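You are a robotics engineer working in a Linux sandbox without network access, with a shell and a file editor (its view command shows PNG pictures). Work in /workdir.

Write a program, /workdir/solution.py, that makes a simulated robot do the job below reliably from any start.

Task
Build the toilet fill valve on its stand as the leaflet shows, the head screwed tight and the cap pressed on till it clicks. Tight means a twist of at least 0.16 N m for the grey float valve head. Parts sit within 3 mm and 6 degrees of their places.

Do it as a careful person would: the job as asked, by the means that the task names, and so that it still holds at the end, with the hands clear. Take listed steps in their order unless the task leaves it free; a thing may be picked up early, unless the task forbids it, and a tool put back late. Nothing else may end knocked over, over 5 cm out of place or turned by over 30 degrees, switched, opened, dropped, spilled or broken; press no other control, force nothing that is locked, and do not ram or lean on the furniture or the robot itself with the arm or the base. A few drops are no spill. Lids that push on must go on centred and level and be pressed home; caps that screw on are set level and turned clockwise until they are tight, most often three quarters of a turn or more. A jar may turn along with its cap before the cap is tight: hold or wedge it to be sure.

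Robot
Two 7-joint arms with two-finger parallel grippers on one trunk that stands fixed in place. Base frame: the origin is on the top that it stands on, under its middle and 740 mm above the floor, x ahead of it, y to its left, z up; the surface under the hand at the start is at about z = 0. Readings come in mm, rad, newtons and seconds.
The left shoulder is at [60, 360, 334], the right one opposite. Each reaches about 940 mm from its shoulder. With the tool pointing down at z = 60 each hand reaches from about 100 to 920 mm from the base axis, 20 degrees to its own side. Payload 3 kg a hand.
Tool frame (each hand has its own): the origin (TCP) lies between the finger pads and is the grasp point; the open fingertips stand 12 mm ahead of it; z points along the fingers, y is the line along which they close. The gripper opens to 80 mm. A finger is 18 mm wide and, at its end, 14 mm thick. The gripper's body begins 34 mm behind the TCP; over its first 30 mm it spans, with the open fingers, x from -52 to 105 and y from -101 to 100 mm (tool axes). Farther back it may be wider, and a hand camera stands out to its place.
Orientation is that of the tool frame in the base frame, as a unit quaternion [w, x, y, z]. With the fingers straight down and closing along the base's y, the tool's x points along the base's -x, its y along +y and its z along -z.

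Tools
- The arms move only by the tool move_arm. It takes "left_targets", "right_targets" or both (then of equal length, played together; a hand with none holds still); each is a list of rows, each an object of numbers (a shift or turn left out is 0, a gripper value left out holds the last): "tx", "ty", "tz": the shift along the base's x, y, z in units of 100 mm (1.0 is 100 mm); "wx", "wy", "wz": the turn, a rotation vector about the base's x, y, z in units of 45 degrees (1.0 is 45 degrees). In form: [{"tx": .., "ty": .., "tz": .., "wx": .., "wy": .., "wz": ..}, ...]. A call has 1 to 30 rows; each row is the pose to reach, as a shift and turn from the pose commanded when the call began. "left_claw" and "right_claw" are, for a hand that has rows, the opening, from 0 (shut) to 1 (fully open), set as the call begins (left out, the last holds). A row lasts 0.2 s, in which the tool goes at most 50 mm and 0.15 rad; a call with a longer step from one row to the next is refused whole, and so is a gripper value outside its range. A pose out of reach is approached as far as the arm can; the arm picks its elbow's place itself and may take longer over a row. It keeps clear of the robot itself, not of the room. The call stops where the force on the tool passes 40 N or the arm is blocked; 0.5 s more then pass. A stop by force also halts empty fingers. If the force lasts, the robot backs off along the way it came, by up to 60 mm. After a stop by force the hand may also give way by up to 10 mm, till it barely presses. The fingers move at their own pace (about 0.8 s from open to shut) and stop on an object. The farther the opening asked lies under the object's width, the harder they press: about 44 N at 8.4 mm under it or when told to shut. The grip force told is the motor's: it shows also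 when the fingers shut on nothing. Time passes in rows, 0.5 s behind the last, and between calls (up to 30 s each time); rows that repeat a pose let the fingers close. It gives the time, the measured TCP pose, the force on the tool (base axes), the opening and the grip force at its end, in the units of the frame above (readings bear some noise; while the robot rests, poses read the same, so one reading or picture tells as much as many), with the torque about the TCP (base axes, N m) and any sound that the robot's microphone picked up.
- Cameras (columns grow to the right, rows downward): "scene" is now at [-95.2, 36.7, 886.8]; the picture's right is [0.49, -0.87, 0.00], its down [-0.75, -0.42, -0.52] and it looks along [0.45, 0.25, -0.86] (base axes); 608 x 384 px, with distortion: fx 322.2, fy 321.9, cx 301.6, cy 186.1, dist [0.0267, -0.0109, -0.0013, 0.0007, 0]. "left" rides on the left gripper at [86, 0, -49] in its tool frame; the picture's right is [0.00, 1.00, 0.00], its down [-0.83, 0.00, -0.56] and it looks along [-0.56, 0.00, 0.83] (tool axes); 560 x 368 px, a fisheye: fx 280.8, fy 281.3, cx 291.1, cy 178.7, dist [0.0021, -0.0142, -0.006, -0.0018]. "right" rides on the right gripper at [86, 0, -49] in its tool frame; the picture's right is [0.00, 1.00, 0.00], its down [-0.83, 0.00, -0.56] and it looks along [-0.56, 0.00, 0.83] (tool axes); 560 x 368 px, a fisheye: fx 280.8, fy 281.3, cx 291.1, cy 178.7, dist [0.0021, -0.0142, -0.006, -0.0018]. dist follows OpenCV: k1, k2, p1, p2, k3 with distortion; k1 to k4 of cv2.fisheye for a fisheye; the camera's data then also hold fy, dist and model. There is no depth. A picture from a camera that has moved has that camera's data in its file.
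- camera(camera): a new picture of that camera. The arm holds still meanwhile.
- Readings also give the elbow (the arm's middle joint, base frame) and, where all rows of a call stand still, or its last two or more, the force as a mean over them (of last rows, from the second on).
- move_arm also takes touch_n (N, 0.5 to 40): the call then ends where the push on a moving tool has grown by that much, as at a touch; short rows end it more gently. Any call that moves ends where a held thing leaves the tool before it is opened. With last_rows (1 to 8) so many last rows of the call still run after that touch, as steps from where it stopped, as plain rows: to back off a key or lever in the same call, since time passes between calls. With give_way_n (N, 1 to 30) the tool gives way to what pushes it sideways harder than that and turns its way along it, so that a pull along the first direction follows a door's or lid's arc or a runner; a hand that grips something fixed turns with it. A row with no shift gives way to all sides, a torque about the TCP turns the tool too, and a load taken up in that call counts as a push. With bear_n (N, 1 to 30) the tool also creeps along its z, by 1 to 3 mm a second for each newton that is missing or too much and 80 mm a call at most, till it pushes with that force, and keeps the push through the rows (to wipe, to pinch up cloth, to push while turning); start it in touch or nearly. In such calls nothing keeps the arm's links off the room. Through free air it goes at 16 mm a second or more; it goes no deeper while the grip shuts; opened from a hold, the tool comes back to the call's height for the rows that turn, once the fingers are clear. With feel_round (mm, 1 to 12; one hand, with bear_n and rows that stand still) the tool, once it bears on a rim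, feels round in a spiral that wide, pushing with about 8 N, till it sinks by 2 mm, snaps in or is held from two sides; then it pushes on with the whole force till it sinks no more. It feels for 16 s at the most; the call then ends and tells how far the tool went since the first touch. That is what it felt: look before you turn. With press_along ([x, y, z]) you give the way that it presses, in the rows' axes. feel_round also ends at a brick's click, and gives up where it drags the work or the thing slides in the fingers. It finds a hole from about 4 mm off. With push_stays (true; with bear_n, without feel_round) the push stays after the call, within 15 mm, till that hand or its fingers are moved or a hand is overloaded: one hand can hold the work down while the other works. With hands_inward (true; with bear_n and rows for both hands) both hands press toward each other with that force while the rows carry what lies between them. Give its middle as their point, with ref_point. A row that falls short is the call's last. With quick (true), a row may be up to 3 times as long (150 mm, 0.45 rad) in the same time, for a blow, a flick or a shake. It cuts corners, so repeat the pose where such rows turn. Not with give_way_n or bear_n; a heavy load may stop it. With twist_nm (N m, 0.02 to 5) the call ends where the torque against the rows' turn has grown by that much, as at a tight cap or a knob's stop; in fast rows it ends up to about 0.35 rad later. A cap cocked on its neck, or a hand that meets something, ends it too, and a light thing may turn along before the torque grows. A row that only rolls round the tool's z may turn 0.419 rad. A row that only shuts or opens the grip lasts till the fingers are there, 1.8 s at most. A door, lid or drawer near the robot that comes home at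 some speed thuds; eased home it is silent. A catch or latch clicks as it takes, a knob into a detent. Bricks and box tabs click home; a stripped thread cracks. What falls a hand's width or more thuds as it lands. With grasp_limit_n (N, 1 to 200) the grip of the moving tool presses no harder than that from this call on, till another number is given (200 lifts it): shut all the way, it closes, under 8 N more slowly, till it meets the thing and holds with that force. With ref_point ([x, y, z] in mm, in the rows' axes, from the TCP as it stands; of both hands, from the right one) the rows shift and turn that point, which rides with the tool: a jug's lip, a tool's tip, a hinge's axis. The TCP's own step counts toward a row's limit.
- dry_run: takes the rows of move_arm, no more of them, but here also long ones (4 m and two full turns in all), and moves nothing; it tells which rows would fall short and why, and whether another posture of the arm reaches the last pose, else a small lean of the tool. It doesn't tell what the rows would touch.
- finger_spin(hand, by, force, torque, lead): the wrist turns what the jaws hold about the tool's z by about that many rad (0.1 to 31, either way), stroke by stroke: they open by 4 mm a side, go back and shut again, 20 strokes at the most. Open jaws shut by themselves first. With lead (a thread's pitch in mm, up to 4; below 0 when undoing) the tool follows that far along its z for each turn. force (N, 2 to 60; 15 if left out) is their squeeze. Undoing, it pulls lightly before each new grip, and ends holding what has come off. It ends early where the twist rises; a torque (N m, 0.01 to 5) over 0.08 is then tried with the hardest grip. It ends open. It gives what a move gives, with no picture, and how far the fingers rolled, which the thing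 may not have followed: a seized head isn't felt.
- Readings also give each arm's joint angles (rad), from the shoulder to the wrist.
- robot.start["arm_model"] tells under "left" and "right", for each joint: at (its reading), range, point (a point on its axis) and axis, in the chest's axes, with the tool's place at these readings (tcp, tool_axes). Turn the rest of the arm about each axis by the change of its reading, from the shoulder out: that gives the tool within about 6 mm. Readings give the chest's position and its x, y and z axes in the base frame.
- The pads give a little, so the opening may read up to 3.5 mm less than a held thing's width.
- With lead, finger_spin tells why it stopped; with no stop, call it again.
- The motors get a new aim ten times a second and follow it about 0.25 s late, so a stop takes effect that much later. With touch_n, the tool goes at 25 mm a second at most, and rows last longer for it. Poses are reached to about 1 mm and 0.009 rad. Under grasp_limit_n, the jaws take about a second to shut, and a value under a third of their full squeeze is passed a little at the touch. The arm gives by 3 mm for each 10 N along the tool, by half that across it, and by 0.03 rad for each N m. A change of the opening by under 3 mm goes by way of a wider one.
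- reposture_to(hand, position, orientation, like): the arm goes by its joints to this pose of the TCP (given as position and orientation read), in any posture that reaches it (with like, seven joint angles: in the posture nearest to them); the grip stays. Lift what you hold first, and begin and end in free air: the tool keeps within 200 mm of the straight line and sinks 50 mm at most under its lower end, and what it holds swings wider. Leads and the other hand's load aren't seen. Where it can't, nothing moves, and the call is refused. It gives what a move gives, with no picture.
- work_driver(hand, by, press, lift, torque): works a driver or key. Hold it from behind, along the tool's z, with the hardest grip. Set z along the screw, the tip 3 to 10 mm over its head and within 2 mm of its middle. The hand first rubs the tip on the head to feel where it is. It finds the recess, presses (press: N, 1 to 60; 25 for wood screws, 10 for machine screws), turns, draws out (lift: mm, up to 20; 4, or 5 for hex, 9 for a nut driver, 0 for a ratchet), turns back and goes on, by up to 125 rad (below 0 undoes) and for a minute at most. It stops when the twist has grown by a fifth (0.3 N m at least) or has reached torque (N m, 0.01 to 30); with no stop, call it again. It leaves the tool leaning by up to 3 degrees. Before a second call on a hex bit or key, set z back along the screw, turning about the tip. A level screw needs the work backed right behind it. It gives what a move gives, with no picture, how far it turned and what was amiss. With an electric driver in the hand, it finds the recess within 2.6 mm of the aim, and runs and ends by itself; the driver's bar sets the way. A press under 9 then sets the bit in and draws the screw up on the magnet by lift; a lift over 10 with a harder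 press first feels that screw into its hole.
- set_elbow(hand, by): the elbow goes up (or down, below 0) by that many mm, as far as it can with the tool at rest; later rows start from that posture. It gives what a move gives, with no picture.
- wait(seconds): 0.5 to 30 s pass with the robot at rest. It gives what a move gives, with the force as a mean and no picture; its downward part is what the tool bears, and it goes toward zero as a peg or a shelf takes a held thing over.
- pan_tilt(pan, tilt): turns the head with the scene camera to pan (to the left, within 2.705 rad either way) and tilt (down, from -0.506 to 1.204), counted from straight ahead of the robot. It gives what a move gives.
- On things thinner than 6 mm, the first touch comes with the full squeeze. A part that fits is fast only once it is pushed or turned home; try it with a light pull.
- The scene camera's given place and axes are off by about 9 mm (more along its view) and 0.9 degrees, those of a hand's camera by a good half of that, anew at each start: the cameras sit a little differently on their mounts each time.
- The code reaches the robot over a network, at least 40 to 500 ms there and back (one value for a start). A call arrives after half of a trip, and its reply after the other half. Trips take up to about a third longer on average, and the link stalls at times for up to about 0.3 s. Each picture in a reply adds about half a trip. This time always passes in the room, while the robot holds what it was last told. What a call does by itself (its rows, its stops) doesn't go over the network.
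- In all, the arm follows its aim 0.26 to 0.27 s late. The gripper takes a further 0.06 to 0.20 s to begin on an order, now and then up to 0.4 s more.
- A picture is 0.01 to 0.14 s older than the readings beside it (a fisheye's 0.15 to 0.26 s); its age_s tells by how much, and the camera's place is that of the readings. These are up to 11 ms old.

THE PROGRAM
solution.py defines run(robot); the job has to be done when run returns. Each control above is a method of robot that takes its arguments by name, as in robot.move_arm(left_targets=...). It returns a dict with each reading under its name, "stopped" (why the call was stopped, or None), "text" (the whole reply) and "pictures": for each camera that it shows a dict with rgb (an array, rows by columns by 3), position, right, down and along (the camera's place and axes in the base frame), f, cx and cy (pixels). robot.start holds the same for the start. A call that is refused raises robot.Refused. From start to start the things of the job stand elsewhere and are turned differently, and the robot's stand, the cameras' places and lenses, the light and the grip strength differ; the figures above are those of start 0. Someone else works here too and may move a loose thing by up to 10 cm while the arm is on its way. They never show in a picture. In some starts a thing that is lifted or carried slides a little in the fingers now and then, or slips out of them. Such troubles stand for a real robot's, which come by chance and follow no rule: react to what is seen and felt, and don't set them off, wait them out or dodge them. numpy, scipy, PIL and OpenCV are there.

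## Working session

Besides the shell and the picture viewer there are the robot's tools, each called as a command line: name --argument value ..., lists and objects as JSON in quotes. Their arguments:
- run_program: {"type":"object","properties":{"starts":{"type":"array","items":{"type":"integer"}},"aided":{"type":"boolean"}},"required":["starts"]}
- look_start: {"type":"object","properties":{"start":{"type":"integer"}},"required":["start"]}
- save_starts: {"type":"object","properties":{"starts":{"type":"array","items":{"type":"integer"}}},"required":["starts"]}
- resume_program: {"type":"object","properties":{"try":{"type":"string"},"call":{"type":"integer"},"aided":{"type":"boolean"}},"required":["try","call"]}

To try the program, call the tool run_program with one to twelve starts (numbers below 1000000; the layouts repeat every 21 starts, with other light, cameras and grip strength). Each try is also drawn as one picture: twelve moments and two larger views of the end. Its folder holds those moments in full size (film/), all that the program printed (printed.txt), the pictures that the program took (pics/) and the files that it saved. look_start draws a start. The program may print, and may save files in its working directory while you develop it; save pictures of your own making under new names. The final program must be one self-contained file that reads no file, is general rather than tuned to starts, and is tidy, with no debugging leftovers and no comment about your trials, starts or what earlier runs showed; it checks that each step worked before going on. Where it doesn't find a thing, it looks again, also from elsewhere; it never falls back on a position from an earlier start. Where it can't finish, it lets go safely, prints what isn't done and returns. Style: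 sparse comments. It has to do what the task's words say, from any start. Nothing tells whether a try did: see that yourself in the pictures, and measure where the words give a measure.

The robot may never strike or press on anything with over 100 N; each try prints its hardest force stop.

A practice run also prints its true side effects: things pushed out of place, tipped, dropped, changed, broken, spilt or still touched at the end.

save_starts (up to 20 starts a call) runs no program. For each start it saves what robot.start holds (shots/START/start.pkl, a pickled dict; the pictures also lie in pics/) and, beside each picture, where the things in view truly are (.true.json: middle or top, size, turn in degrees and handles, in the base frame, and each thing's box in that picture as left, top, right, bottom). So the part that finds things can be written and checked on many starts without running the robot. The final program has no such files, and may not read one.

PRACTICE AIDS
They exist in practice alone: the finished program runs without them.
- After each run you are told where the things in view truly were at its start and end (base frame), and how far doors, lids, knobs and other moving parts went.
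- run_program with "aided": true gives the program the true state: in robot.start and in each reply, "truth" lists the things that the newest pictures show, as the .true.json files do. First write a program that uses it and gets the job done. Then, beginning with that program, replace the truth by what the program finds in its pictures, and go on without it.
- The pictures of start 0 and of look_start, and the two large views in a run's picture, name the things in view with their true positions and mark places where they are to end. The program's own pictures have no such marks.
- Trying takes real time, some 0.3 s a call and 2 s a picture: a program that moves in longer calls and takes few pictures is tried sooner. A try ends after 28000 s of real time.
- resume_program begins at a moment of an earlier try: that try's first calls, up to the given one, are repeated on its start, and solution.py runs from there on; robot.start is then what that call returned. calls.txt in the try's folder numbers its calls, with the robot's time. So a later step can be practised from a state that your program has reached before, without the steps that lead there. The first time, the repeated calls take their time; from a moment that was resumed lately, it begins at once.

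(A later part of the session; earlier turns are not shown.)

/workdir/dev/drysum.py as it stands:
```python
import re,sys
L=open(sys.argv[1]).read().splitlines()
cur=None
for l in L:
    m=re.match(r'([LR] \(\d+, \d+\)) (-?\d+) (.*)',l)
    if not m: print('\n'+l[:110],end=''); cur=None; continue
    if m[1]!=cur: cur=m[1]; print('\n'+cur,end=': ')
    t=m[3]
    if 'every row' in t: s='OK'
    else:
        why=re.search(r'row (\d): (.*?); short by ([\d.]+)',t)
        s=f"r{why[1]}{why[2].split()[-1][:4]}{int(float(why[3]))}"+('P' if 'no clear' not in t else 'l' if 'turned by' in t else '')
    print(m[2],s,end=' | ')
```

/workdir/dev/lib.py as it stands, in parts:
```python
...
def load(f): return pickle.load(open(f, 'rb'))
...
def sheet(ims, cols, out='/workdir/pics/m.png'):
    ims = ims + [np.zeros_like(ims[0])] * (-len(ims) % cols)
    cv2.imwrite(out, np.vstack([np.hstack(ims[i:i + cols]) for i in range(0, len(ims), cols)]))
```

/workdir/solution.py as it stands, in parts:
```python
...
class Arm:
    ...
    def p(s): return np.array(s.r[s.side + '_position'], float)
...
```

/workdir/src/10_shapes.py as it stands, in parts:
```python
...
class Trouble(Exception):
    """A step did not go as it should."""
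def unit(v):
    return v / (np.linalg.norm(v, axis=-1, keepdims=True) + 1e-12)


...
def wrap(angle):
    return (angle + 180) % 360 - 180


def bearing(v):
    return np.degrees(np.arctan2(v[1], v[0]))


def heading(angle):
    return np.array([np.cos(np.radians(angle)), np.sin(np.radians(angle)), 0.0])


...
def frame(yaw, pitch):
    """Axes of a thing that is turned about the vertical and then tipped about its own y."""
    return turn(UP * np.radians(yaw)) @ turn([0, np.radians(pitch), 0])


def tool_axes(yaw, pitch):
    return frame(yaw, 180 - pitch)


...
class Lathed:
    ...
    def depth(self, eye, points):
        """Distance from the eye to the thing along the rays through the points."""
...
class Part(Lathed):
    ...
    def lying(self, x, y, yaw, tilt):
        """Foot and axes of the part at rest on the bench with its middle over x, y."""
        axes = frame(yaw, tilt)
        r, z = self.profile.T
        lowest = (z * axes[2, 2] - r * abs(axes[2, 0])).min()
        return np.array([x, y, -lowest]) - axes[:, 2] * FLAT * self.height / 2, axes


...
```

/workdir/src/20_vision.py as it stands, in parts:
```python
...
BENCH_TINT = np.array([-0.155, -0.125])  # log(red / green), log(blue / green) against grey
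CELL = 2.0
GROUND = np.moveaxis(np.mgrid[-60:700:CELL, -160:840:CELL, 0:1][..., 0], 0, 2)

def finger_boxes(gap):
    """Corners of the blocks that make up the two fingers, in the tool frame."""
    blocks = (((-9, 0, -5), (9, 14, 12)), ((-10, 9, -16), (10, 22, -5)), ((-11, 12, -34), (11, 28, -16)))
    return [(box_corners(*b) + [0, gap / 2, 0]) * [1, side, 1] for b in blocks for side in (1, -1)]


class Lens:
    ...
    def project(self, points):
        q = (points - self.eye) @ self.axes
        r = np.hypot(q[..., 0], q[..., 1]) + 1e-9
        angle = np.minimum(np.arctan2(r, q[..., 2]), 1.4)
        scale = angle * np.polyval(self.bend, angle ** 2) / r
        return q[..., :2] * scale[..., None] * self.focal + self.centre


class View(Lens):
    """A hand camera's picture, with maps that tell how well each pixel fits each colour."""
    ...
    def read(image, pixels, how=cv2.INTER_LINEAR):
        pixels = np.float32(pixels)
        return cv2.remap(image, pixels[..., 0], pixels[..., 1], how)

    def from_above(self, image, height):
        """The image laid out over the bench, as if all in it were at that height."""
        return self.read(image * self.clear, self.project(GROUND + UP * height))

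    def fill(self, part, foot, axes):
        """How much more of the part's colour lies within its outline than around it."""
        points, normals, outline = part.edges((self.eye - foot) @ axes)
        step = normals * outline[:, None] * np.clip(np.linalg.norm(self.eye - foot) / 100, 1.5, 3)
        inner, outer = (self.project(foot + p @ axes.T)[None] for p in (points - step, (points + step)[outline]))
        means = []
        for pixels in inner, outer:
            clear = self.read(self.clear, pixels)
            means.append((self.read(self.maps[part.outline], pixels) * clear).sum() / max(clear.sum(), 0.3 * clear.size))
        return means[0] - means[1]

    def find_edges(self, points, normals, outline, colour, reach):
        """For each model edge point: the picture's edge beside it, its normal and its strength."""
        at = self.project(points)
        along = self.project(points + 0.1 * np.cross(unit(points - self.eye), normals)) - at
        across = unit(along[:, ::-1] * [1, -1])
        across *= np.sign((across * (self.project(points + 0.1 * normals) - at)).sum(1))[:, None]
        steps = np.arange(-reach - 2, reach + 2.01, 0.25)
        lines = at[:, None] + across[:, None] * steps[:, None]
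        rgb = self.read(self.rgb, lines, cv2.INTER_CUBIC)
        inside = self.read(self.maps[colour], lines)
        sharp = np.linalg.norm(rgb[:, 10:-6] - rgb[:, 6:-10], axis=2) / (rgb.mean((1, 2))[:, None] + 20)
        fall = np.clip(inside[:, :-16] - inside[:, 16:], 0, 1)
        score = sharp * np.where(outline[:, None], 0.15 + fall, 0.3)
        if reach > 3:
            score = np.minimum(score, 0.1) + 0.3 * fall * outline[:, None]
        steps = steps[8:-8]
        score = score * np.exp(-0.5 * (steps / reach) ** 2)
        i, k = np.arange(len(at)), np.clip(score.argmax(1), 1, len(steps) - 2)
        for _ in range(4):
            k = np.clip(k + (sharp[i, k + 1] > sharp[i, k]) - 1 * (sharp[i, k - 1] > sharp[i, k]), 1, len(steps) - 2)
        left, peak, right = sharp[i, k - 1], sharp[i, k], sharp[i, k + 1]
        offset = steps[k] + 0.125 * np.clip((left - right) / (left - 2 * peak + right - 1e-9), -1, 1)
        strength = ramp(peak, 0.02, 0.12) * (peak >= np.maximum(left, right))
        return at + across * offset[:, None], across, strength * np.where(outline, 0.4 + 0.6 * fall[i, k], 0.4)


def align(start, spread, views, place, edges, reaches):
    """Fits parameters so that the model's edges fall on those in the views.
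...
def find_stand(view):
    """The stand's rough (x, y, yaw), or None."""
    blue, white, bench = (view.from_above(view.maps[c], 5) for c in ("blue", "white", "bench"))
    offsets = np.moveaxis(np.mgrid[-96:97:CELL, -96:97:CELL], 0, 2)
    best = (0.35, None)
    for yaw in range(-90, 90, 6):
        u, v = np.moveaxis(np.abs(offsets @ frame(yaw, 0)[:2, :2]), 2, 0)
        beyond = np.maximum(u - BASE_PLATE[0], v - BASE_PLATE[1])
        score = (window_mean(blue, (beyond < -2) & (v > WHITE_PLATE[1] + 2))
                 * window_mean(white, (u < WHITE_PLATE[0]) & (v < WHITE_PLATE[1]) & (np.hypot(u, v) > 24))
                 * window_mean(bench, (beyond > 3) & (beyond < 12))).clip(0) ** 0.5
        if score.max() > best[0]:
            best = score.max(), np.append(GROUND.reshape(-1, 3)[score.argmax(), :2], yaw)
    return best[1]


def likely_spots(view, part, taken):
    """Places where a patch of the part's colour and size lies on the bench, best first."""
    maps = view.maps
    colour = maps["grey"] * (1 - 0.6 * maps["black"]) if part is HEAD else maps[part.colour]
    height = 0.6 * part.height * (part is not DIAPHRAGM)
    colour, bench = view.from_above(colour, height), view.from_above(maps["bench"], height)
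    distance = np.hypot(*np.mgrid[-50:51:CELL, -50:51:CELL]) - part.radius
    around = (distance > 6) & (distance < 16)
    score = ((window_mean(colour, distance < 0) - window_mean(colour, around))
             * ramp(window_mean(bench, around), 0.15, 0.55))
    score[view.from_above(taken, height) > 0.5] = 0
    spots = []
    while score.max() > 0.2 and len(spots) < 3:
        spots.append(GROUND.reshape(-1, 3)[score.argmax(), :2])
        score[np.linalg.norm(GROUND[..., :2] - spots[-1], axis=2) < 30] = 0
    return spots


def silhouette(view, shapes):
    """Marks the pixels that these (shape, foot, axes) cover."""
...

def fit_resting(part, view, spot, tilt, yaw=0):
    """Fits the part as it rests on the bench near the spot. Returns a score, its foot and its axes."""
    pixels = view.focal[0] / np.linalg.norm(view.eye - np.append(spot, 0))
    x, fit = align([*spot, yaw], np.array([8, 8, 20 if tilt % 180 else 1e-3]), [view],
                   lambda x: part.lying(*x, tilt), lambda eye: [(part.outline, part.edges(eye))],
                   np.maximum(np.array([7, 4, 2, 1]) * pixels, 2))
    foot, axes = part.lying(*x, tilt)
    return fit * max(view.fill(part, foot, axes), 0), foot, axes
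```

```bash
cd /workdir; python3 dev/drysum.py runs/011_start0/printed.txt | cut -c1-220; grep park runs/011_start0/printed.txt; grep -B1 park runs/011_start0/printed.txt | cut -c1-200 | head; grep -n "^ t " runs/011_start0/printed.txt | cut -c1-200
```

```text
L (158, 271): 3535 r4body44l | -3535 r4body44l | 3545 r4body13l | -3545 r4body13l | 48 OK | -17926 r2body0l | 
L (192, 304): 3535 r4body19l | -3535 r4body15l | 3545 OK | -3545 OK | 48 OK | -17926 r2body0P | 
L (175, 280): 3535 r4body26l | -3535 r4body26l | 3545 OK | -3545 OK | 48 OK | -17926 r2body0P | 
L (217, 379): 3535 OK | -3535 OK | 3545 OK | -3545 OK | 48 OK | -17926 r4shou47P | 
L (202, 311): 3535 OK | -3535 OK | 3545 OK | -3545 OK | 48 OK | -17926 r2body0P | 
L (184, 255): 3535 OK | -3535 OK | 3545 OK | -3545 OK | 48 OK | -17926 r2body0P | 
L (195, 240): 3535 OK | -3535 OK | 3545 OK | -3545 OK | 48 OK | -17926 r2body0P | 
L (170, 400): 3535 r4body48l | -3535 r4body48l | 3545 r4body25l | -3545 r4body29l | 48 r4body12l | -17926 r3body47l | 
L (120, 220): 3535 OK | -3535 OK | 3545 OK | -3545 OK | 48 OK | -17926 r2body0P | 
 t 32.9 p [-314.0, 778.0, 397.4] rv [ -0.    -0.14 131.95] F [0.0, 0.1, 0.5] T [0.02, -0.03, 0.0] gap 79.9 0.0
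park [-1.52, 0.0, -0.782, 1.899, 0.002, 1.241, 0.0]
 t 36.4 p [299.8, 50.2, 301.1] rv [-0.25 -0.   90.16] F [0.5, 0.0, -0.3] T [0.03, 0.02, 0.0] gap 80.3 0.0 stop
R (158, 271): 0 r1arm37l | 10 r2body18l | 20 r3body15l | -30 r1arm37l | -15 r3body57l | 
R (192, 304): 0 r1arm51l | 10 r1arm3l | 20 OK | -30 r1arm50l | -15 OK | 
R (175, 280): 0 r1arm38l | 10 r3body39l | 20 OK | -30 r1arm38l | -15 r3body20l | 
R (217, 379): 0 r1arm93P | 10 r1arm50P | 20 r1arm20P | -30 r1arm95P | -15 r1arm22P | 
R (202, 311): 0 r1arm50l | 10 OK | 20 OK | -30 r1arm49l | -15 OK | 
R (184, 255): 0 r1arm8P | 10 OK | 20 OK | -30 r1arm8P | -15 OK | 
R (195, 240): 0 OK | 10 OK | 20 OK | -30 OK | -15 OK | 
R (170, 400): 0 r1arm152 | 10 r1arm128 | 20 r1arm81 | -30 r1arm149 | -15 r1arm97 | 
R (120, 220): 0 r2body24l | 10 OK | 20 OK | -30 r2body24l | -15 OK | 
R (232, 364): 0 r1arm64P | 10 r1arm21P | 20 OK | -30 r1arm67P | -15 OK | 
R (250, 359): 0 r1arm31P | 10 r1arm10P | 20 OK | -30 r1arm37P | -15 OK | 
R (227, 320): 0 r1arm34P | 10 OK | 20 OK | -30 r1arm36P | -15 OK | 
 t 64.9 p [-468.7, 547.7, 396.8] rv [1.6000e-01 1.6000e-01 1.6055e+02] F [-0.7, -0.2, -0.3] T [0.03, 0.03, -0.
park [-1.744, 0.002, -1.058, 1.899, -0.002, 1.239, 0.002]
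 t 66.0 p [300.2, 49.9, 299.9] rv [ 0.13 -0.13 90.  ] F [0.1, 0.3, -0.8] T [0.04, -0.03, -0.01] gap 80.3 0.1 s
R (158, 271): 0 r1arm17l | 10 r2body18l | 20 r3body15l | -30 r1arm17l | -15 r3body58l | 
R (192, 304): 0 r1arm34l | 10 r3body22l | 20 OK | -30 r1arm34l | -15 r3body4l | 
R (175, 280): 0 r1arm21l | 10 r3body41l | 20 OK | -30 r1arm20l | -15 r3body22l | 
R (217, 379): 0 r1arm79P | 10 r1arm30P | 20 r1arm10P | -30 r1arm80P | -15 OK | 
R (202, 311): 0 r1arm34l | 10 OK | 20 OK | -30 r1arm35l | -15 OK | 
R (184, 255): 0 OK | 10 OK | 20 OK | -30 OK | -15 OK | 
R (195, 240): 0 OK | 10 OK | 20 OK | -30 OK | -15 OK | 
R (170, 400): 0 r1arm141 | 10 r1arm115 | 20 r1arm71 | -30 r1arm134 | -15 r1arm79 | 
R (120, 220): 0 r2body24l | 10 OK | 20 OK | -30 r2body24l | -15 OK | 
R (232, 364): 0 r1arm50P | 10 r1arm10P | 20 OK | -30 r1arm52P | -15 OK | 
R (250, 359): 0 r1arm21P | 10 OK | 20 OK | -30 r1arm24P | -15 OK | 
R (227, 320): 0 r1arm20P | 10 OK | 20 OK | -30 r1arm21P | -15 OK | 
end
park [-1.52, 0.0, -0.782, 1.899, 0.002, 1.241, 0.0]
park [-1.744, 0.002, -1.058, 1.899, -0.002, 1.239, 0.002]
 t 32.9 p [-314.0, 778.0, 397.4] rv [ -0.    -0.14 131.95] F [0.0, 0.1, 0.5] T [0.02, -0.03, 0.0] gap 79.9 0.0 stop None pics []
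park [-1.52, 0.0, -0.782, 1.899, 0.002, 1.241, 0.0]
--
 t 64.9 p [-468.7, 547.7, 396.8] rv [1.6000e-01 1.6000e-01 1.6055e+02] F [-0.7, -0.2, -0.3] T [0.03, 0.03, -0.01] gap 79.9 0.0 stop None pics []
park [-1.744, 0.002, -1.058, 1.899, -0.002, 1.239, 0.002]
55: t 32.9 p [-314.0, 778.0, 397.4] rv [ -0.    -0.14 131.95] F [0.0, 0.1, 0.5] T [0.02, -0.03, 0.0] gap 79.9 0.0 stop None pics []
57: t 36.4 p [299.8, 50.2, 301.1] rv [-0.25 -0.   90.16] F [0.5, 0.0, -0.3] T [0.03, 0.02, 0.0] gap 80.3 0.0 stop None pics []
118: t 64.9 p [-468.7, 547.7, 396.8] rv [1.6000e-01 1.6000e-01 1.6055e+02] F [-0.7, -0.2, -0.3] T [0.03, 0.03, -0.01] gap 79.9 0.0 stop None pics []
120: t 66.0 p [300.2, 49.9, 299.9] rv [ 0.13 -0.13 90.  ] F [0.1, 0.3, -0.8] T [0.04, -0.03, -0.01] gap 80.3 0.1 stop None pics []
```

```bash
cd /workdir; cat > src/30_hand.py <<'E'


# ---------------------------------------------------------------- moving

def line(start, end, step=35.0, swing=7.0):
    """Evenly spaced poses after start, up to end."""
    change = np.subtract(end, start)
    count = int(np.ceil(max(np.linalg.norm(change[:3]) / step, np.linalg.norm(change[3:]) / swing, 1)))
    return [start + change * (i + 1) / count for i in range(count)]


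def backed(pose, distance):
    """The pose drawn back along the fingers."""
    return pose - np.r_[tool_axes(*pose[3:])[:, 2] * distance, 0, 0]


def raised(pose, height):
    return np.r_[pose[:2], max(pose[2], height), pose[3:]]


class Hand:
    """An arm with its gripper and camera."""

    def __init__(self, robot, side):
        self.robot, self.side = robot, side
        self.base = np.array(robot.start["arm_model"][side]["point"][0]) * FLAT
        self.sense = np.sign(self.base[1])
        self.note(robot.start)
        self.take_bearings()
        picture = robot.start["pictures"][side]
        told = np.array([picture["right"], picture["down"], picture["along"]])
        self.mount = np.r_[told @ (picture["position"] - self.tcp), 0, 0, 0]
        self.white = None
        self.calibrated = False

    def note(self, reply):
        self.tcp, self.force, self.torque, self.gap, quaternion = (
            np.array(reply[f"{self.side}_{name}"], float)
            for name in ("position", "wrist_force", "wrist_torque", "finger_gap", "orientation"))
        self.axes = Rotation.from_quat(np.roll(quaternion, -1)).as_matrix()
        self.stopped, self.text = reply["stopped"], reply["text"]

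    def take_bearings(self):
        """Takes the measured pose for the commanded one, from which the rows count."""
        yaw = self.wrist_yaw(self.tcp, bearing(self.axes[:, 1]) - 90)
        pitch = np.degrees(np.arctan2(self.axes[:, 2] @ heading(yaw), -self.axes[2, 2]))
        self.pose = np.r_[self.tcp, yaw, pitch]
        self.aim, self.aim_axes = self.tcp, self.axes

    def facing(self, point):
        return bearing(point[:2] - self.base[:2])

    def wrist_yaw(self, point, yaw):
        """The same yaw, counted as the wrist joint's range needs it at that point."""
        middle = self.facing(point) - 45 * self.sense
        return middle + wrap(yaw - middle)

    def arc(self, start, end):
        """Like line, but round the arm's base."""
        ends = [np.r_[np.linalg.norm(p[:2] - self.base[:2]), self.facing(p), p[2:]] for p in (start, end)]
        change = ends[1] - ends[0]
        length = np.linalg.norm([change[0], np.radians(change[1]) * max(ends[0][0], ends[1][0]), change[2]])
        count = int(np.ceil(max(length / 35, np.linalg.norm(change[3:]) / 7, 1)))
        steps = (ends[0] + change * (i + 1) / count for i in range(count))
        return [np.r_[(self.base + heading(s[1]) * s[0])[:2], s[2:]] for s in steps]

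    def targets(self, poses):
        rows, last = [], np.zeros(3)
        for pose in poses:
            spin = Rotation.from_matrix(tool_axes(*pose[3:]) @ self.aim_axes.T).as_rotvec()
            if np.linalg.norm(spin - last) > np.pi:
                spin *= 1 - 2 * np.pi / np.linalg.norm(spin)
            last = spin
            row = np.r_[(pose[:3] - self.aim) / 100, spin / (np.pi / 4)]
            rows.append(dict(zip(("tx", "ty", "tz", "wx", "wy", "wz"), row.round(5).tolist())))
        return {self.side + "_targets": rows}

    def reaches(self, poses):
        some = [poses[i] for i in np.unique(np.linspace(0, len(poses) - 1, 30).round().astype(int))]
        return "fall short" not in self.robot.dry_run(**self.targets(some))["text"]

    def command(self, targets, gap, options):
        if gap is not None:
            options = {**options, self.side + "_claw": float(np.clip(gap / 80, 0, 1))}
        self.note(self.robot.move_arm(**targets, **options))

    def attempt(self, poses, gap=None, **options):
        """Goes through the poses, and tells whether it got to the last without a stop."""
        for i in range(0, len(poses), 24):
            self.command(self.targets(poses[i:i + 24]), gap, options)
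            end = poses[i:i + 24][-1]
            missed = np.linalg.norm(self.tcp - end[:3]) > 4
            if self.stopped or missed or "bear_n" in options:
                self.take_bearings()
                if self.stopped or (missed and "bear_n" not in options):
                    return False
            else:
                self.pose, self.aim_axes = np.array(end), tool_axes(*end[3:])
                self.aim = end[:3] + 0.15 * (self.tcp - end[:3])
        return True

    def follow(self, poses, gap=None, **options):
        if not self.attempt(poses, gap, **options):
            raise Trouble(f"the {self.side} arm stopped on its way ({self.stopped or 'out of reach'})")

    def go(self, pose, gap=None, step=35.0, **options):
        self.follow(line(self.pose, pose, step), gap, **options)

    def travel(self, pose, gap=None):
        self.follow(self.arc(self.pose, np.array(pose, float)), gap)

    def stay(self, rows, gap=None, **options):
        self.command({self.side + "_targets": [{"tz": 0.0}] * rows}, gap, options)
        if self.stopped or "bear_n" in options:
            self.take_bearings()

    def bear(self, force, rows, **options):
        """Creeps down until it pushes with that force."""
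        self.stay(rows, bear_n=force, press_along=[0, 0, -1], **options)

    def settle(self, pose, tolerance):
        """Each move lands a little off, so it is repeated until one lands well."""
        for i in range(10):
            self.go(pose + [0, 0, 0.4 * (i % 2), 0, 0])
            if np.linalg.norm((self.tcp - pose[:3])[:2]) < tolerance * (1 + 0.1 * i):
                return

    def look(self):
        picture = self.robot.camera(camera=self.side)["pictures"][self.side]
        view = View(picture, self.tcp, self.axes, self.gap, self.mount, self.white)
        self.white = view.white
        return view
E
cat > dev/mk.py <<'E'
import sys,glob
src=''.join(open(f).read() for f in sorted(glob.glob('/workdir/src/*.py')))
for f in sys.argv[1:]: src+='\n'+open(f).read()
open('/workdir/solution.py','w').write(src)
E
cat > dev/x_lean.py <<'E'
def run(robot):
    a, b = Hand(robot,'left'), Hand(robot,'right')
    b.travel([380,-250,380,0,0])
    a.travel([330,400,200,0,0],gap=45)
    for x,y,yaw,pitch in [(250,440,20,-40),(250,440,20,-50),(250,440,20,-55),(250,440,20,-62),(400,520,20,25),(400,520,20,30),(400,520,20,36)]:
        a.travel([x,y,150,yaw,pitch]); a.go(np.array([x,y,45,yaw,pitch]))
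        a.attempt(line(a.pose,[x,y,5,yaw,pitch],2),touch_n=2)
        print(pitch,a.tcp,a.pose.round(1),a.stopped,a.torque)
        a.go(raised(a.pose,150))
    a.travel([330,400,220,0,-30])
    for be in (-45,0,30):
      for pitch in (-48,-54,-60):
        o=[]
        for dy in (0,25,-25):
          best=None
          for r in (140,130,120,112,104):
            g=np.r_[(a.base+heading(be)*r)[:2],21,be+dy,pitch]; m=backed(g,130); gate=raised(m,200)
            if not a.reaches(a.arc(a.pose,gate)+line(gate,m)+line(m,g)): break
            best=r
          o.append(best)
        print(be,pitch,o)
    for pitch in (0,-8,-16,-24,-32,-40,-48):
        o=[]
        for dy in (0,40,-40,90,-90):
          best=None; be=10
          lo,hi=100,330
          for k in range(5):
            r=(lo+hi)/2
            g=np.r_[(a.base+heading(be)*r)[:2],16,be+dy,pitch]; m=backed(g,90); gate=raised(m,200)
            if a.reaches(a.arc(a.pose,gate)+line(gate,m)+line(m,g)): hi=r
            else: lo=r
          o.append(round(hi))
        print(pitch,o)
E
python3 dev/mk.py dev/x_lean.py
```

```text
(no output)
```

run_program --starts '[7]'

```text
start 7: the program ran to its end; ended at 82 s after 307 calls; force stops 0; side effects: none; picture: runs/013_start7/film.png
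truly, at the start (base frame, mm): yellow lock ring middle [191.0, 287.0, 7.0], turned -106.0 degrees; black float middle [400.0, 218.0, 22.0], turned -82.0 degrees; red diaphragm middle [388.0, 291.0, 10.0], turned -79.0 degrees; grey float valve head middle [403.0, 360.0, 19.0], turned -72.0 degrees; teal top cap middle [233.0, 428.0, 14.0], turned -81.0 degrees; fill valve leaflet middle [557.0, 278.0, 133.0], turned -89.0 degrees; mixer lever middle [249.0, -137.0, 128.0], turned -35.0 degrees; chrome dome middle [268.0, -110.0, 100.0], turned -35.0 degrees; mixer leaflet middle [547.0, -240.0, 133.0], turned -90.0 degrees
truly, at the end (base frame, mm): yellow lock ring middle [191.0, 287.0, 7.0], turned -106.0 degrees; black float middle [400.0, 218.0, 22.0], turned -82.0 degrees; red diaphragm middle [388.0, 291.0, 10.0], turned -79.0 degrees; grey float valve head middle [403.0, 360.0, 19.0], turned -72.0 degrees; teal top cap middle [228.0, 430.0, 14.0], turned -81.0 degrees; fill valve leaflet middle [557.0, 278.0, 133.0], turned -89.0 degrees; mixer lever middle [249.0, -137.0, 128.0], turned -35.0 degrees; chrome dome middle [268.0, -110.0, 100.0], turned -35.0 degrees; mixer leaflet middle [547.0, -240.0, 133.0], turned -90.0 degrees; new cartridge middle [357.0, -246.0, 33.0], turned -35.0 degrees; scrap tray middle [318.0, -365.0, 13.0], turned -90.0 degrees
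-40 [250.5 439.   33.7] [250.5 439.   33.7  20.3 -40.1] stopped in row 7 (left hand): the force on the tool changed by as much as was asked; the commanded pose now lies on the row's line, as far along as the tool got [ 0.   -0.04  0.  ]
-50 [249.2 441.1  28.5] [249.2 441.1  28.5  19.7 -50. ] stopped in row 10 (left hand): the force on the tool changed by as much as was asked; the commanded pose now lies on the row's line, as far along as the tool got [-0.02 -0.02  0.  ]
-55 [250.  439.5  16.7] [250.  439.5  16.7  19.8 -54.9] stopped in row 16 (left hand): the force on the tool changed by as much as was asked; the commanded pose now lies on the row's line, as far along as the tool got [ 0.01  0.   -0.02]
-62 [249.  440.9  24.8] [249.  440.9  24.8  20.2 -61.8] stopped in row 12 (left hand): the force on the tool changed by as much as was asked; the commanded pose now lies on the row's line, as far along as the tool got [ 0.02 -0.06  0.02]
25 [400.6 519.   14.8] [400.6 519.   14.8  20.2  24.8] stopped in row 17 (left hand): the force on the tool changed by as much as was asked; the commanded pose now lies on the row's line, as far along as the tool got [-0.01  0.    0.01]
30 [399.2 520.3  15.1] [399.2 520.3  15.1  19.7  30. ] stopped in row 17 (left hand): the force on the tool changed by as much as was asked; the commanded pose now lies on the row's line, as far along as the tool got [-0.02 -0.01  0.  ]
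36 [400.  520.1  16.1] [400.  520.1  16.1  20.2  35.8] stopped in row 16 (left hand): the force on the tool changed by as much as was asked; the commanded pose now lies on the row's line, as far along as the tool got [-0.05  0.1   0.  ]
-45 -48 [130, 140, 140]
-45 -54 [120, 130, 130]
-45 -60 [112, 120, 120]
0 -48 [130, 130, 130]
0 -54 [120, 120, 120]
0 -60 [112, 112, 120]
30 -48 [130, 130, 130]
30 -54 [120, 120, 120]
30 -60 [104, 104, 112]
0 [265, 265, 265, 265, 265]
-8 [229, 229, 237, 258, 272]
-16 [186, 193, 208, 244, 265]
-24 [172, 158, 172, 222, 251]
-32 [158, 150, 150, 201, 208]
-40 [143, 143, 143, 201, 201]
-48 [129, 129, 129, 201, 201]
```

```bash
cd /workdir; python3 - <<'E'
s=open('src/20_vision.py').read()
s=s.replace("CELL = 2.0\nGROUND = np.moveaxis(np.mgrid[-60:700:CELL, -160:840:CELL, 0:1][..., 0], 0, 2)",
"CELL = 2.5\nGROUND = np.moveaxis(np.mgrid[-60:700:CELL, -160:840:CELL, 0:1][..., 0], 0, 2)")
s=s.replace("np.mgrid[-96:97:CELL, -96:97:CELL]","np.mgrid[-95:96:CELL, -95:96:CELL]")
a=s.index("    def fill(self"); b=s.index("    def find_edges(self")
s=s[:a]+'''    def fill(self, part, foot, axes):
        """How much more of the part's colour lies just within its outline than just outside."""
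        points, normals, outline = part.edges((self.eye - foot) @ axes)
        outline &= np.hypot(*points.T[:2]) > 12
        step = normals[outline] * np.clip(np.linalg.norm(self.eye - foot) / 100, 1.5, 3)
        pixels = self.project(foot + (points[outline] + np.array([-step, step])) @ axes.T)
        inner, outer = self.read(self.maps[part.outline], pixels)
        clear = self.read(self.clear, pixels).min(0)
        return max((inner - outer) @ clear / max(clear.sum(), 0.3 * len(clear)), 0)

'''+s[b:]
s=s.replace('''        spots.append(GROUND.reshape(-1, 3)[score.argmax(), :2])
        score[np.linalg.norm(GROUND[..., :2] - spots[-1], axis=2) < 30] = 0
''','''        spots.append((GROUND.reshape(-1, 3)[score.argmax(), :2], score.max()))
        score[np.linalg.norm(GROUND[..., :2] - spots[-1][0], axis=2) < 30] = 0
''')
s=s.replace("lies on the bench, best first.","lies on the bench, each with a score.")
a=s.index("def fit_resting")
s=s[:a]+'''def fit_part(part, views, start, spread, place, slack, screens=()):
    """Fits a part that is within about slack mm of the start. Screens are (shape, foot) that may hide it.

    Returns the parameters and a score.
    """
    foot, axes = place(start)

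    def edges(eye):
        points, normals, outline = part.edges(eye)
        seen = np.ones(len(points), bool)
        for shape, origin in screens:
            shift = foot - origin
            seen &= (shape.depth(shift + axes @ eye, shift + points @ axes.T)
                     > np.linalg.norm(points - eye, axis=1) - 1)
        return [(part.outline, (points[seen], normals[seen], outline[seen]))] if seen.any() else []

    pixels = slack * views[0].focal[0] / np.linalg.norm(views[0].eye - foot)
    return align(start, np.array(spread), views, place, edges, np.maximum(pixels * np.array([1, 0.6, 0.3, 0.1]), 2))
'''
open('src/20_vision.py','w').write(s)
s=open('src/30_hand.py').read()
s=s.replace('''            self.go(pose + [0, 0, 0.4 * (i % 2), 0, 0])
''','''            self.go(pose + [0, 0, 0.4 * (i % 2), 0, 0])
            self.aim += (self.tcp - self.aim) / (i + 4)
''')
s=s.replace("self.aim, self.aim_axes = self.tcp, self.axes","self.aim, self.aim_axes = self.tcp.copy(), self.axes")
open('src/30_hand.py','w').write(s)
E
cat > src/40_bench.py <<'E'


# ---------------------------------------------------------------- what stands where

HAND_BLOCKS = (((-19, -102, -100), (19, 102, -34)), ((-53, -15, -80), (-19, 15, -45)),
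               ((74, -15, -80), (95, 15, -47)), ((95, -15, -80), (110, 15, -60)),
               ((19, -15, -100), (80, 15, -66)), ((-35, -95, -160), (35, 95, -115)),
               ((-50, -50, -260), (50, 50, -100)))


def fill_box(corners, spacing):
    spans = zip(corners.min(0), corners.max(0))
    return np.array(np.meshgrid(*(np.linspace(a, b, int((b - a) / spacing) + 2) for a, b in spans))).reshape(3, -1).T


BODY_POINTS = np.vstack([fill_box(np.array(block), 13) for block in HAND_BLOCKS])
BALL = unit(fill_box(np.array([[-1, -1, -1], [1, 1, 1]]), 0.4))


def hand_points(gap):
    """Points that fill the hand, in the tool frame."""
    return np.vstack([BODY_POINTS] + [fill_box(corners, 6) for corners in finger_boxes(gap)])


class Place:
    """Where a loose part rests."""

    def __init__(self, part, x, y, yaw, tilt, floor, score=0.0):
        self.spot, self.yaw, self.tilt, self.score = np.array([x, y]), yaw, tilt, score
        self.foot, self.axes = part.lying(x, y, yaw, tilt)
        self.foot[2] += floor


class Bench:
    """The stand with the parts on it, the loose parts, and the room between them."""

    def __init__(self, bases):
        self.stand = None  # x, y, yaw
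        self.mounted = []
        self.loose = {}
        self.disturbed = set()  # parts that may no longer stand upright
        self.seen_free = np.any([np.linalg.norm(GROUND - base, axis=2) < 150 for base in bases], axis=0)
        self.inside = None

    @property
    def stem(self):
        return np.append(self.stand[:2], 0)

    @property
    def top(self):
        return max([STEM.height] + [part.seat + part.height for part in self.mounted])

    def stack(self):
        return [(STEM, self.stem)] + [(part, self.stem + UP * part.seat) for part in self.mounted]

    def beyond_plate(self, points, plate):
        local = np.abs((points[..., :2] - self.stand[:2]) @ frame(self.stand[2], 0)[:2, :2])
        return (local - plate[:2]).max(-1)

    def resting(self, part, view, spot, slack):
        """Fits the part as it rests near the spot, in each way that it may lie there."""
        floor = WHITE_PLATE[3] * (self.beyond_plate(spot, WHITE_PLATE) < 0)
        best = None
        for tilt in part.rests if part in self.disturbed else (0,):
            def place(x):
                found = Place(part, *x, tilt, floor)
                return found.foot, found.axes

            for yaw in range(0, 360, 30) if tilt % 180 else (0,):
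                x, fit = fit_part(part, [view], [*spot, yaw], [slack, slack, 20], place, slack, self.stack())
                found = Place(part, *x, tilt, floor, fit * view.fill(part, *place(x)))
                if best is None or found.score > best.score:
                    best = found
        return best

    def survey(self, view, parts):
        """Notes the free bench and the loose parts that the view shows. Returns the parts found."""
        shapes = [(shape, foot, np.eye(3)) for shape, foot in self.stack()]
        found = []
        for part in sorted(parts, key=lambda p: p is HEAD):
            taken = silhouette(view, shapes)
            places = [(self.resting(part, view, spot, 7), score) for spot, score in likely_spots(view, part, taken)]
            places = [(place, place.score * score) for place, score in places if place.score * score > 0.08]
            if places:
                place = self.loose[part] = max(places, key=lambda p: p[1])[0]
                shapes.append((part, place.foot, place.axes))
                found.append(part)
        known = cv2.dilate(silhouette(view, shapes), np.ones((9, 9)))
        self.seen_free |= view.from_above(np.maximum(view.maps["bench"], known), 0) > 0.35
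        self.seen_free |= self.beyond_plate(GROUND, BASE_PLATE) < 12
        blocked = cv2.morphologyEx(np.uint8(~self.seen_free), cv2.MORPH_OPEN, np.ones((7, 7)))
        blocked = cv2.morphologyEx(blocked, cv2.MORPH_CLOSE, np.ones((15, 15)))
        self.inside = CELL * (cv2.distanceTransform(blocked, cv2.DIST_L2, 5)
                              - cv2.distanceTransform(1 - blocked, cv2.DIST_L2, 5))
        return found

    def clearance(self, points, skip=None):
        """The least distance from the points to anything but the bench top and the skipped part.

        What is not seen to be bench counts as a steep hill, which covers the leaning leaflets.
        """
        cells = np.int32(((points[:, :2] - GROUND[0, 0, :2]) / CELL).round()).clip(0, np.array(GROUND.shape[:2]) - 1)
        hill = np.minimum(2.2 * (self.inside[tuple(cells.T)] + 3), 280)
        gaps = [(points[:, 2] - hill) / 2.4, np.maximum(self.beyond_plate(points, BASE_PLATE), points[:, 2] - 5)]
        posts = [(self.stem, r, z) for r, z in STEM.profile[[1, 3, 6]] + [[0, 0], [0, 0], [1.4, 0]]]
        posts += [(self.stem, part.radius, part.seat + part.height) for part in self.mounted]
        for part, place in self.loose.items():
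            if part is not skip:
                upright = place.tilt % 180 == 0
                reach = np.hypot(part.radius, part.height / 2)
                posts.append((place.spot, part.radius if upright else reach, part.height if upright else 2 * reach))
        for centre, radius, top in posts:
            gaps.append(np.maximum(np.linalg.norm(points[:, :2] - centre[:2], axis=1) - radius, points[:, 2] - top))
        return np.min(gaps)

    def room(self, hand, poses, points, skip=None):
        """The least clearance of the hand's points and of its wrist along the poses."""
        least = np.inf
        for pose in poses[::-1]:
            axes = tool_axes(*pose[3:])
            inward = (hand.base - pose[:3]) * FLAT
            wrist = pose[:3] - 210 * axes[:, 2] + 88 * unit(inward - axes[:, 2] * (inward @ axes[:, 2]))
            least = min(least, self.clearance(np.vstack([pose[:3] + points @ axes.T, wrist + 60 * BALL]), skip))
            if least < 0:
                break
        return least
E
cd dev; cat > t_bench.py <<'E'
from lib import *
import time
np.set_printoptions(suppress=True,precision=2)
cal = load('cal012.pkl'); ims=[]
for d,(m,s,w) in list(cal.items()):
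    v=view(f'{d}/v0.pkl',m,w); t=time.time()
    B=Bench([np.array([60,360,0]),np.array([60,-360,0])]); B.stand=s
    f=B.survey(v,PARTS)
    T={t['name'].split()[0]:np.array(t['centre']) for t in v.d['truth']}
    print(d[-7:],find_stand(v),[f'{B.loose[p].score:.2f}/{np.linalg.norm(B.loose[p].spot-T[p.colour][:2]):.1f}' for p in f],round(time.time()-t,1))
    im=np.dstack([v.from_above(v.rgb[...,c],0) for c in (2,1,0)])
    im[B.inside>0]=im[B.inside>0]*0.6+[0,0,90]
    ims.append(np.uint8(im.clip(0,255))[::-1,::-1])
sheet(ims[:8],4)
E
python3 t_bench.py
```

```text
_start1 [287.5 180.    0. ] ['0.57/1.4', '0.44/1.9', '0.80/0.9', '0.74/2.2', '0.32/3.2'] 3.7
start11 [287.5 180.    0. ] ['0.46/1.8', '0.46/1.8', '0.82/0.8', '0.75/1.8', '0.47/1.5'] 3.6
start13 [287.5 180.    0. ] ['0.48/0.2', '0.31/0.6', '0.83/0.7', '0.82/0.6', '0.55/0.3'] 3.7
start15 [287.5 180.    0. ] ['0.53/0.4', '0.50/0.6', '0.82/0.1', '0.82/0.8', '0.34/0.8'] 3.6
start18 [287.5 180.    0. ] ['0.73/0.6', '0.32/1.1', '0.84/1.4', '0.75/2.4', '0.46/1.5'] 3.3
_start2 [287.5 180.    0. ] ['0.75/0.3', '0.36/1.3', '0.76/1.1', '0.73/1.2', '0.48/0.8'] 2.8
_start3 [287.5 180.    0. ] ['0.60/0.7', '0.46/0.9', '0.80/0.9', '0.63/0.9', '0.44/1.8'] 2.9
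start30 [287.5 180.    0. ] ['0.56/0.6', '0.54/1.2', '0.85/1.7', '0.74/1.0', '0.50/1.7'] 2.9
start37 [287.5 180.    0. ] ['0.61/0.9', '0.52/0.9', '0.83/1.3', '0.81/1.1', '0.29/1.9'] 2.9
_start4 [287.5 180.    0. ] ['0.65/0.4', '0.50/0.5', '0.86/0.0', '0.78/1.0', '0.52/0.5'] 3.3
_start5 [287.5 180.    0. ] ['0.67/0.8', '0.59/1.0', '0.86/0.5', '0.78/0.5', '0.50/1.2'] 3.6
_start7 [287.5 180.    0. ] ['0.61/0.6', '0.54/1.0', '0.85/1.2', '0.84/1.3', '0.31/2.6'] 3.1
```

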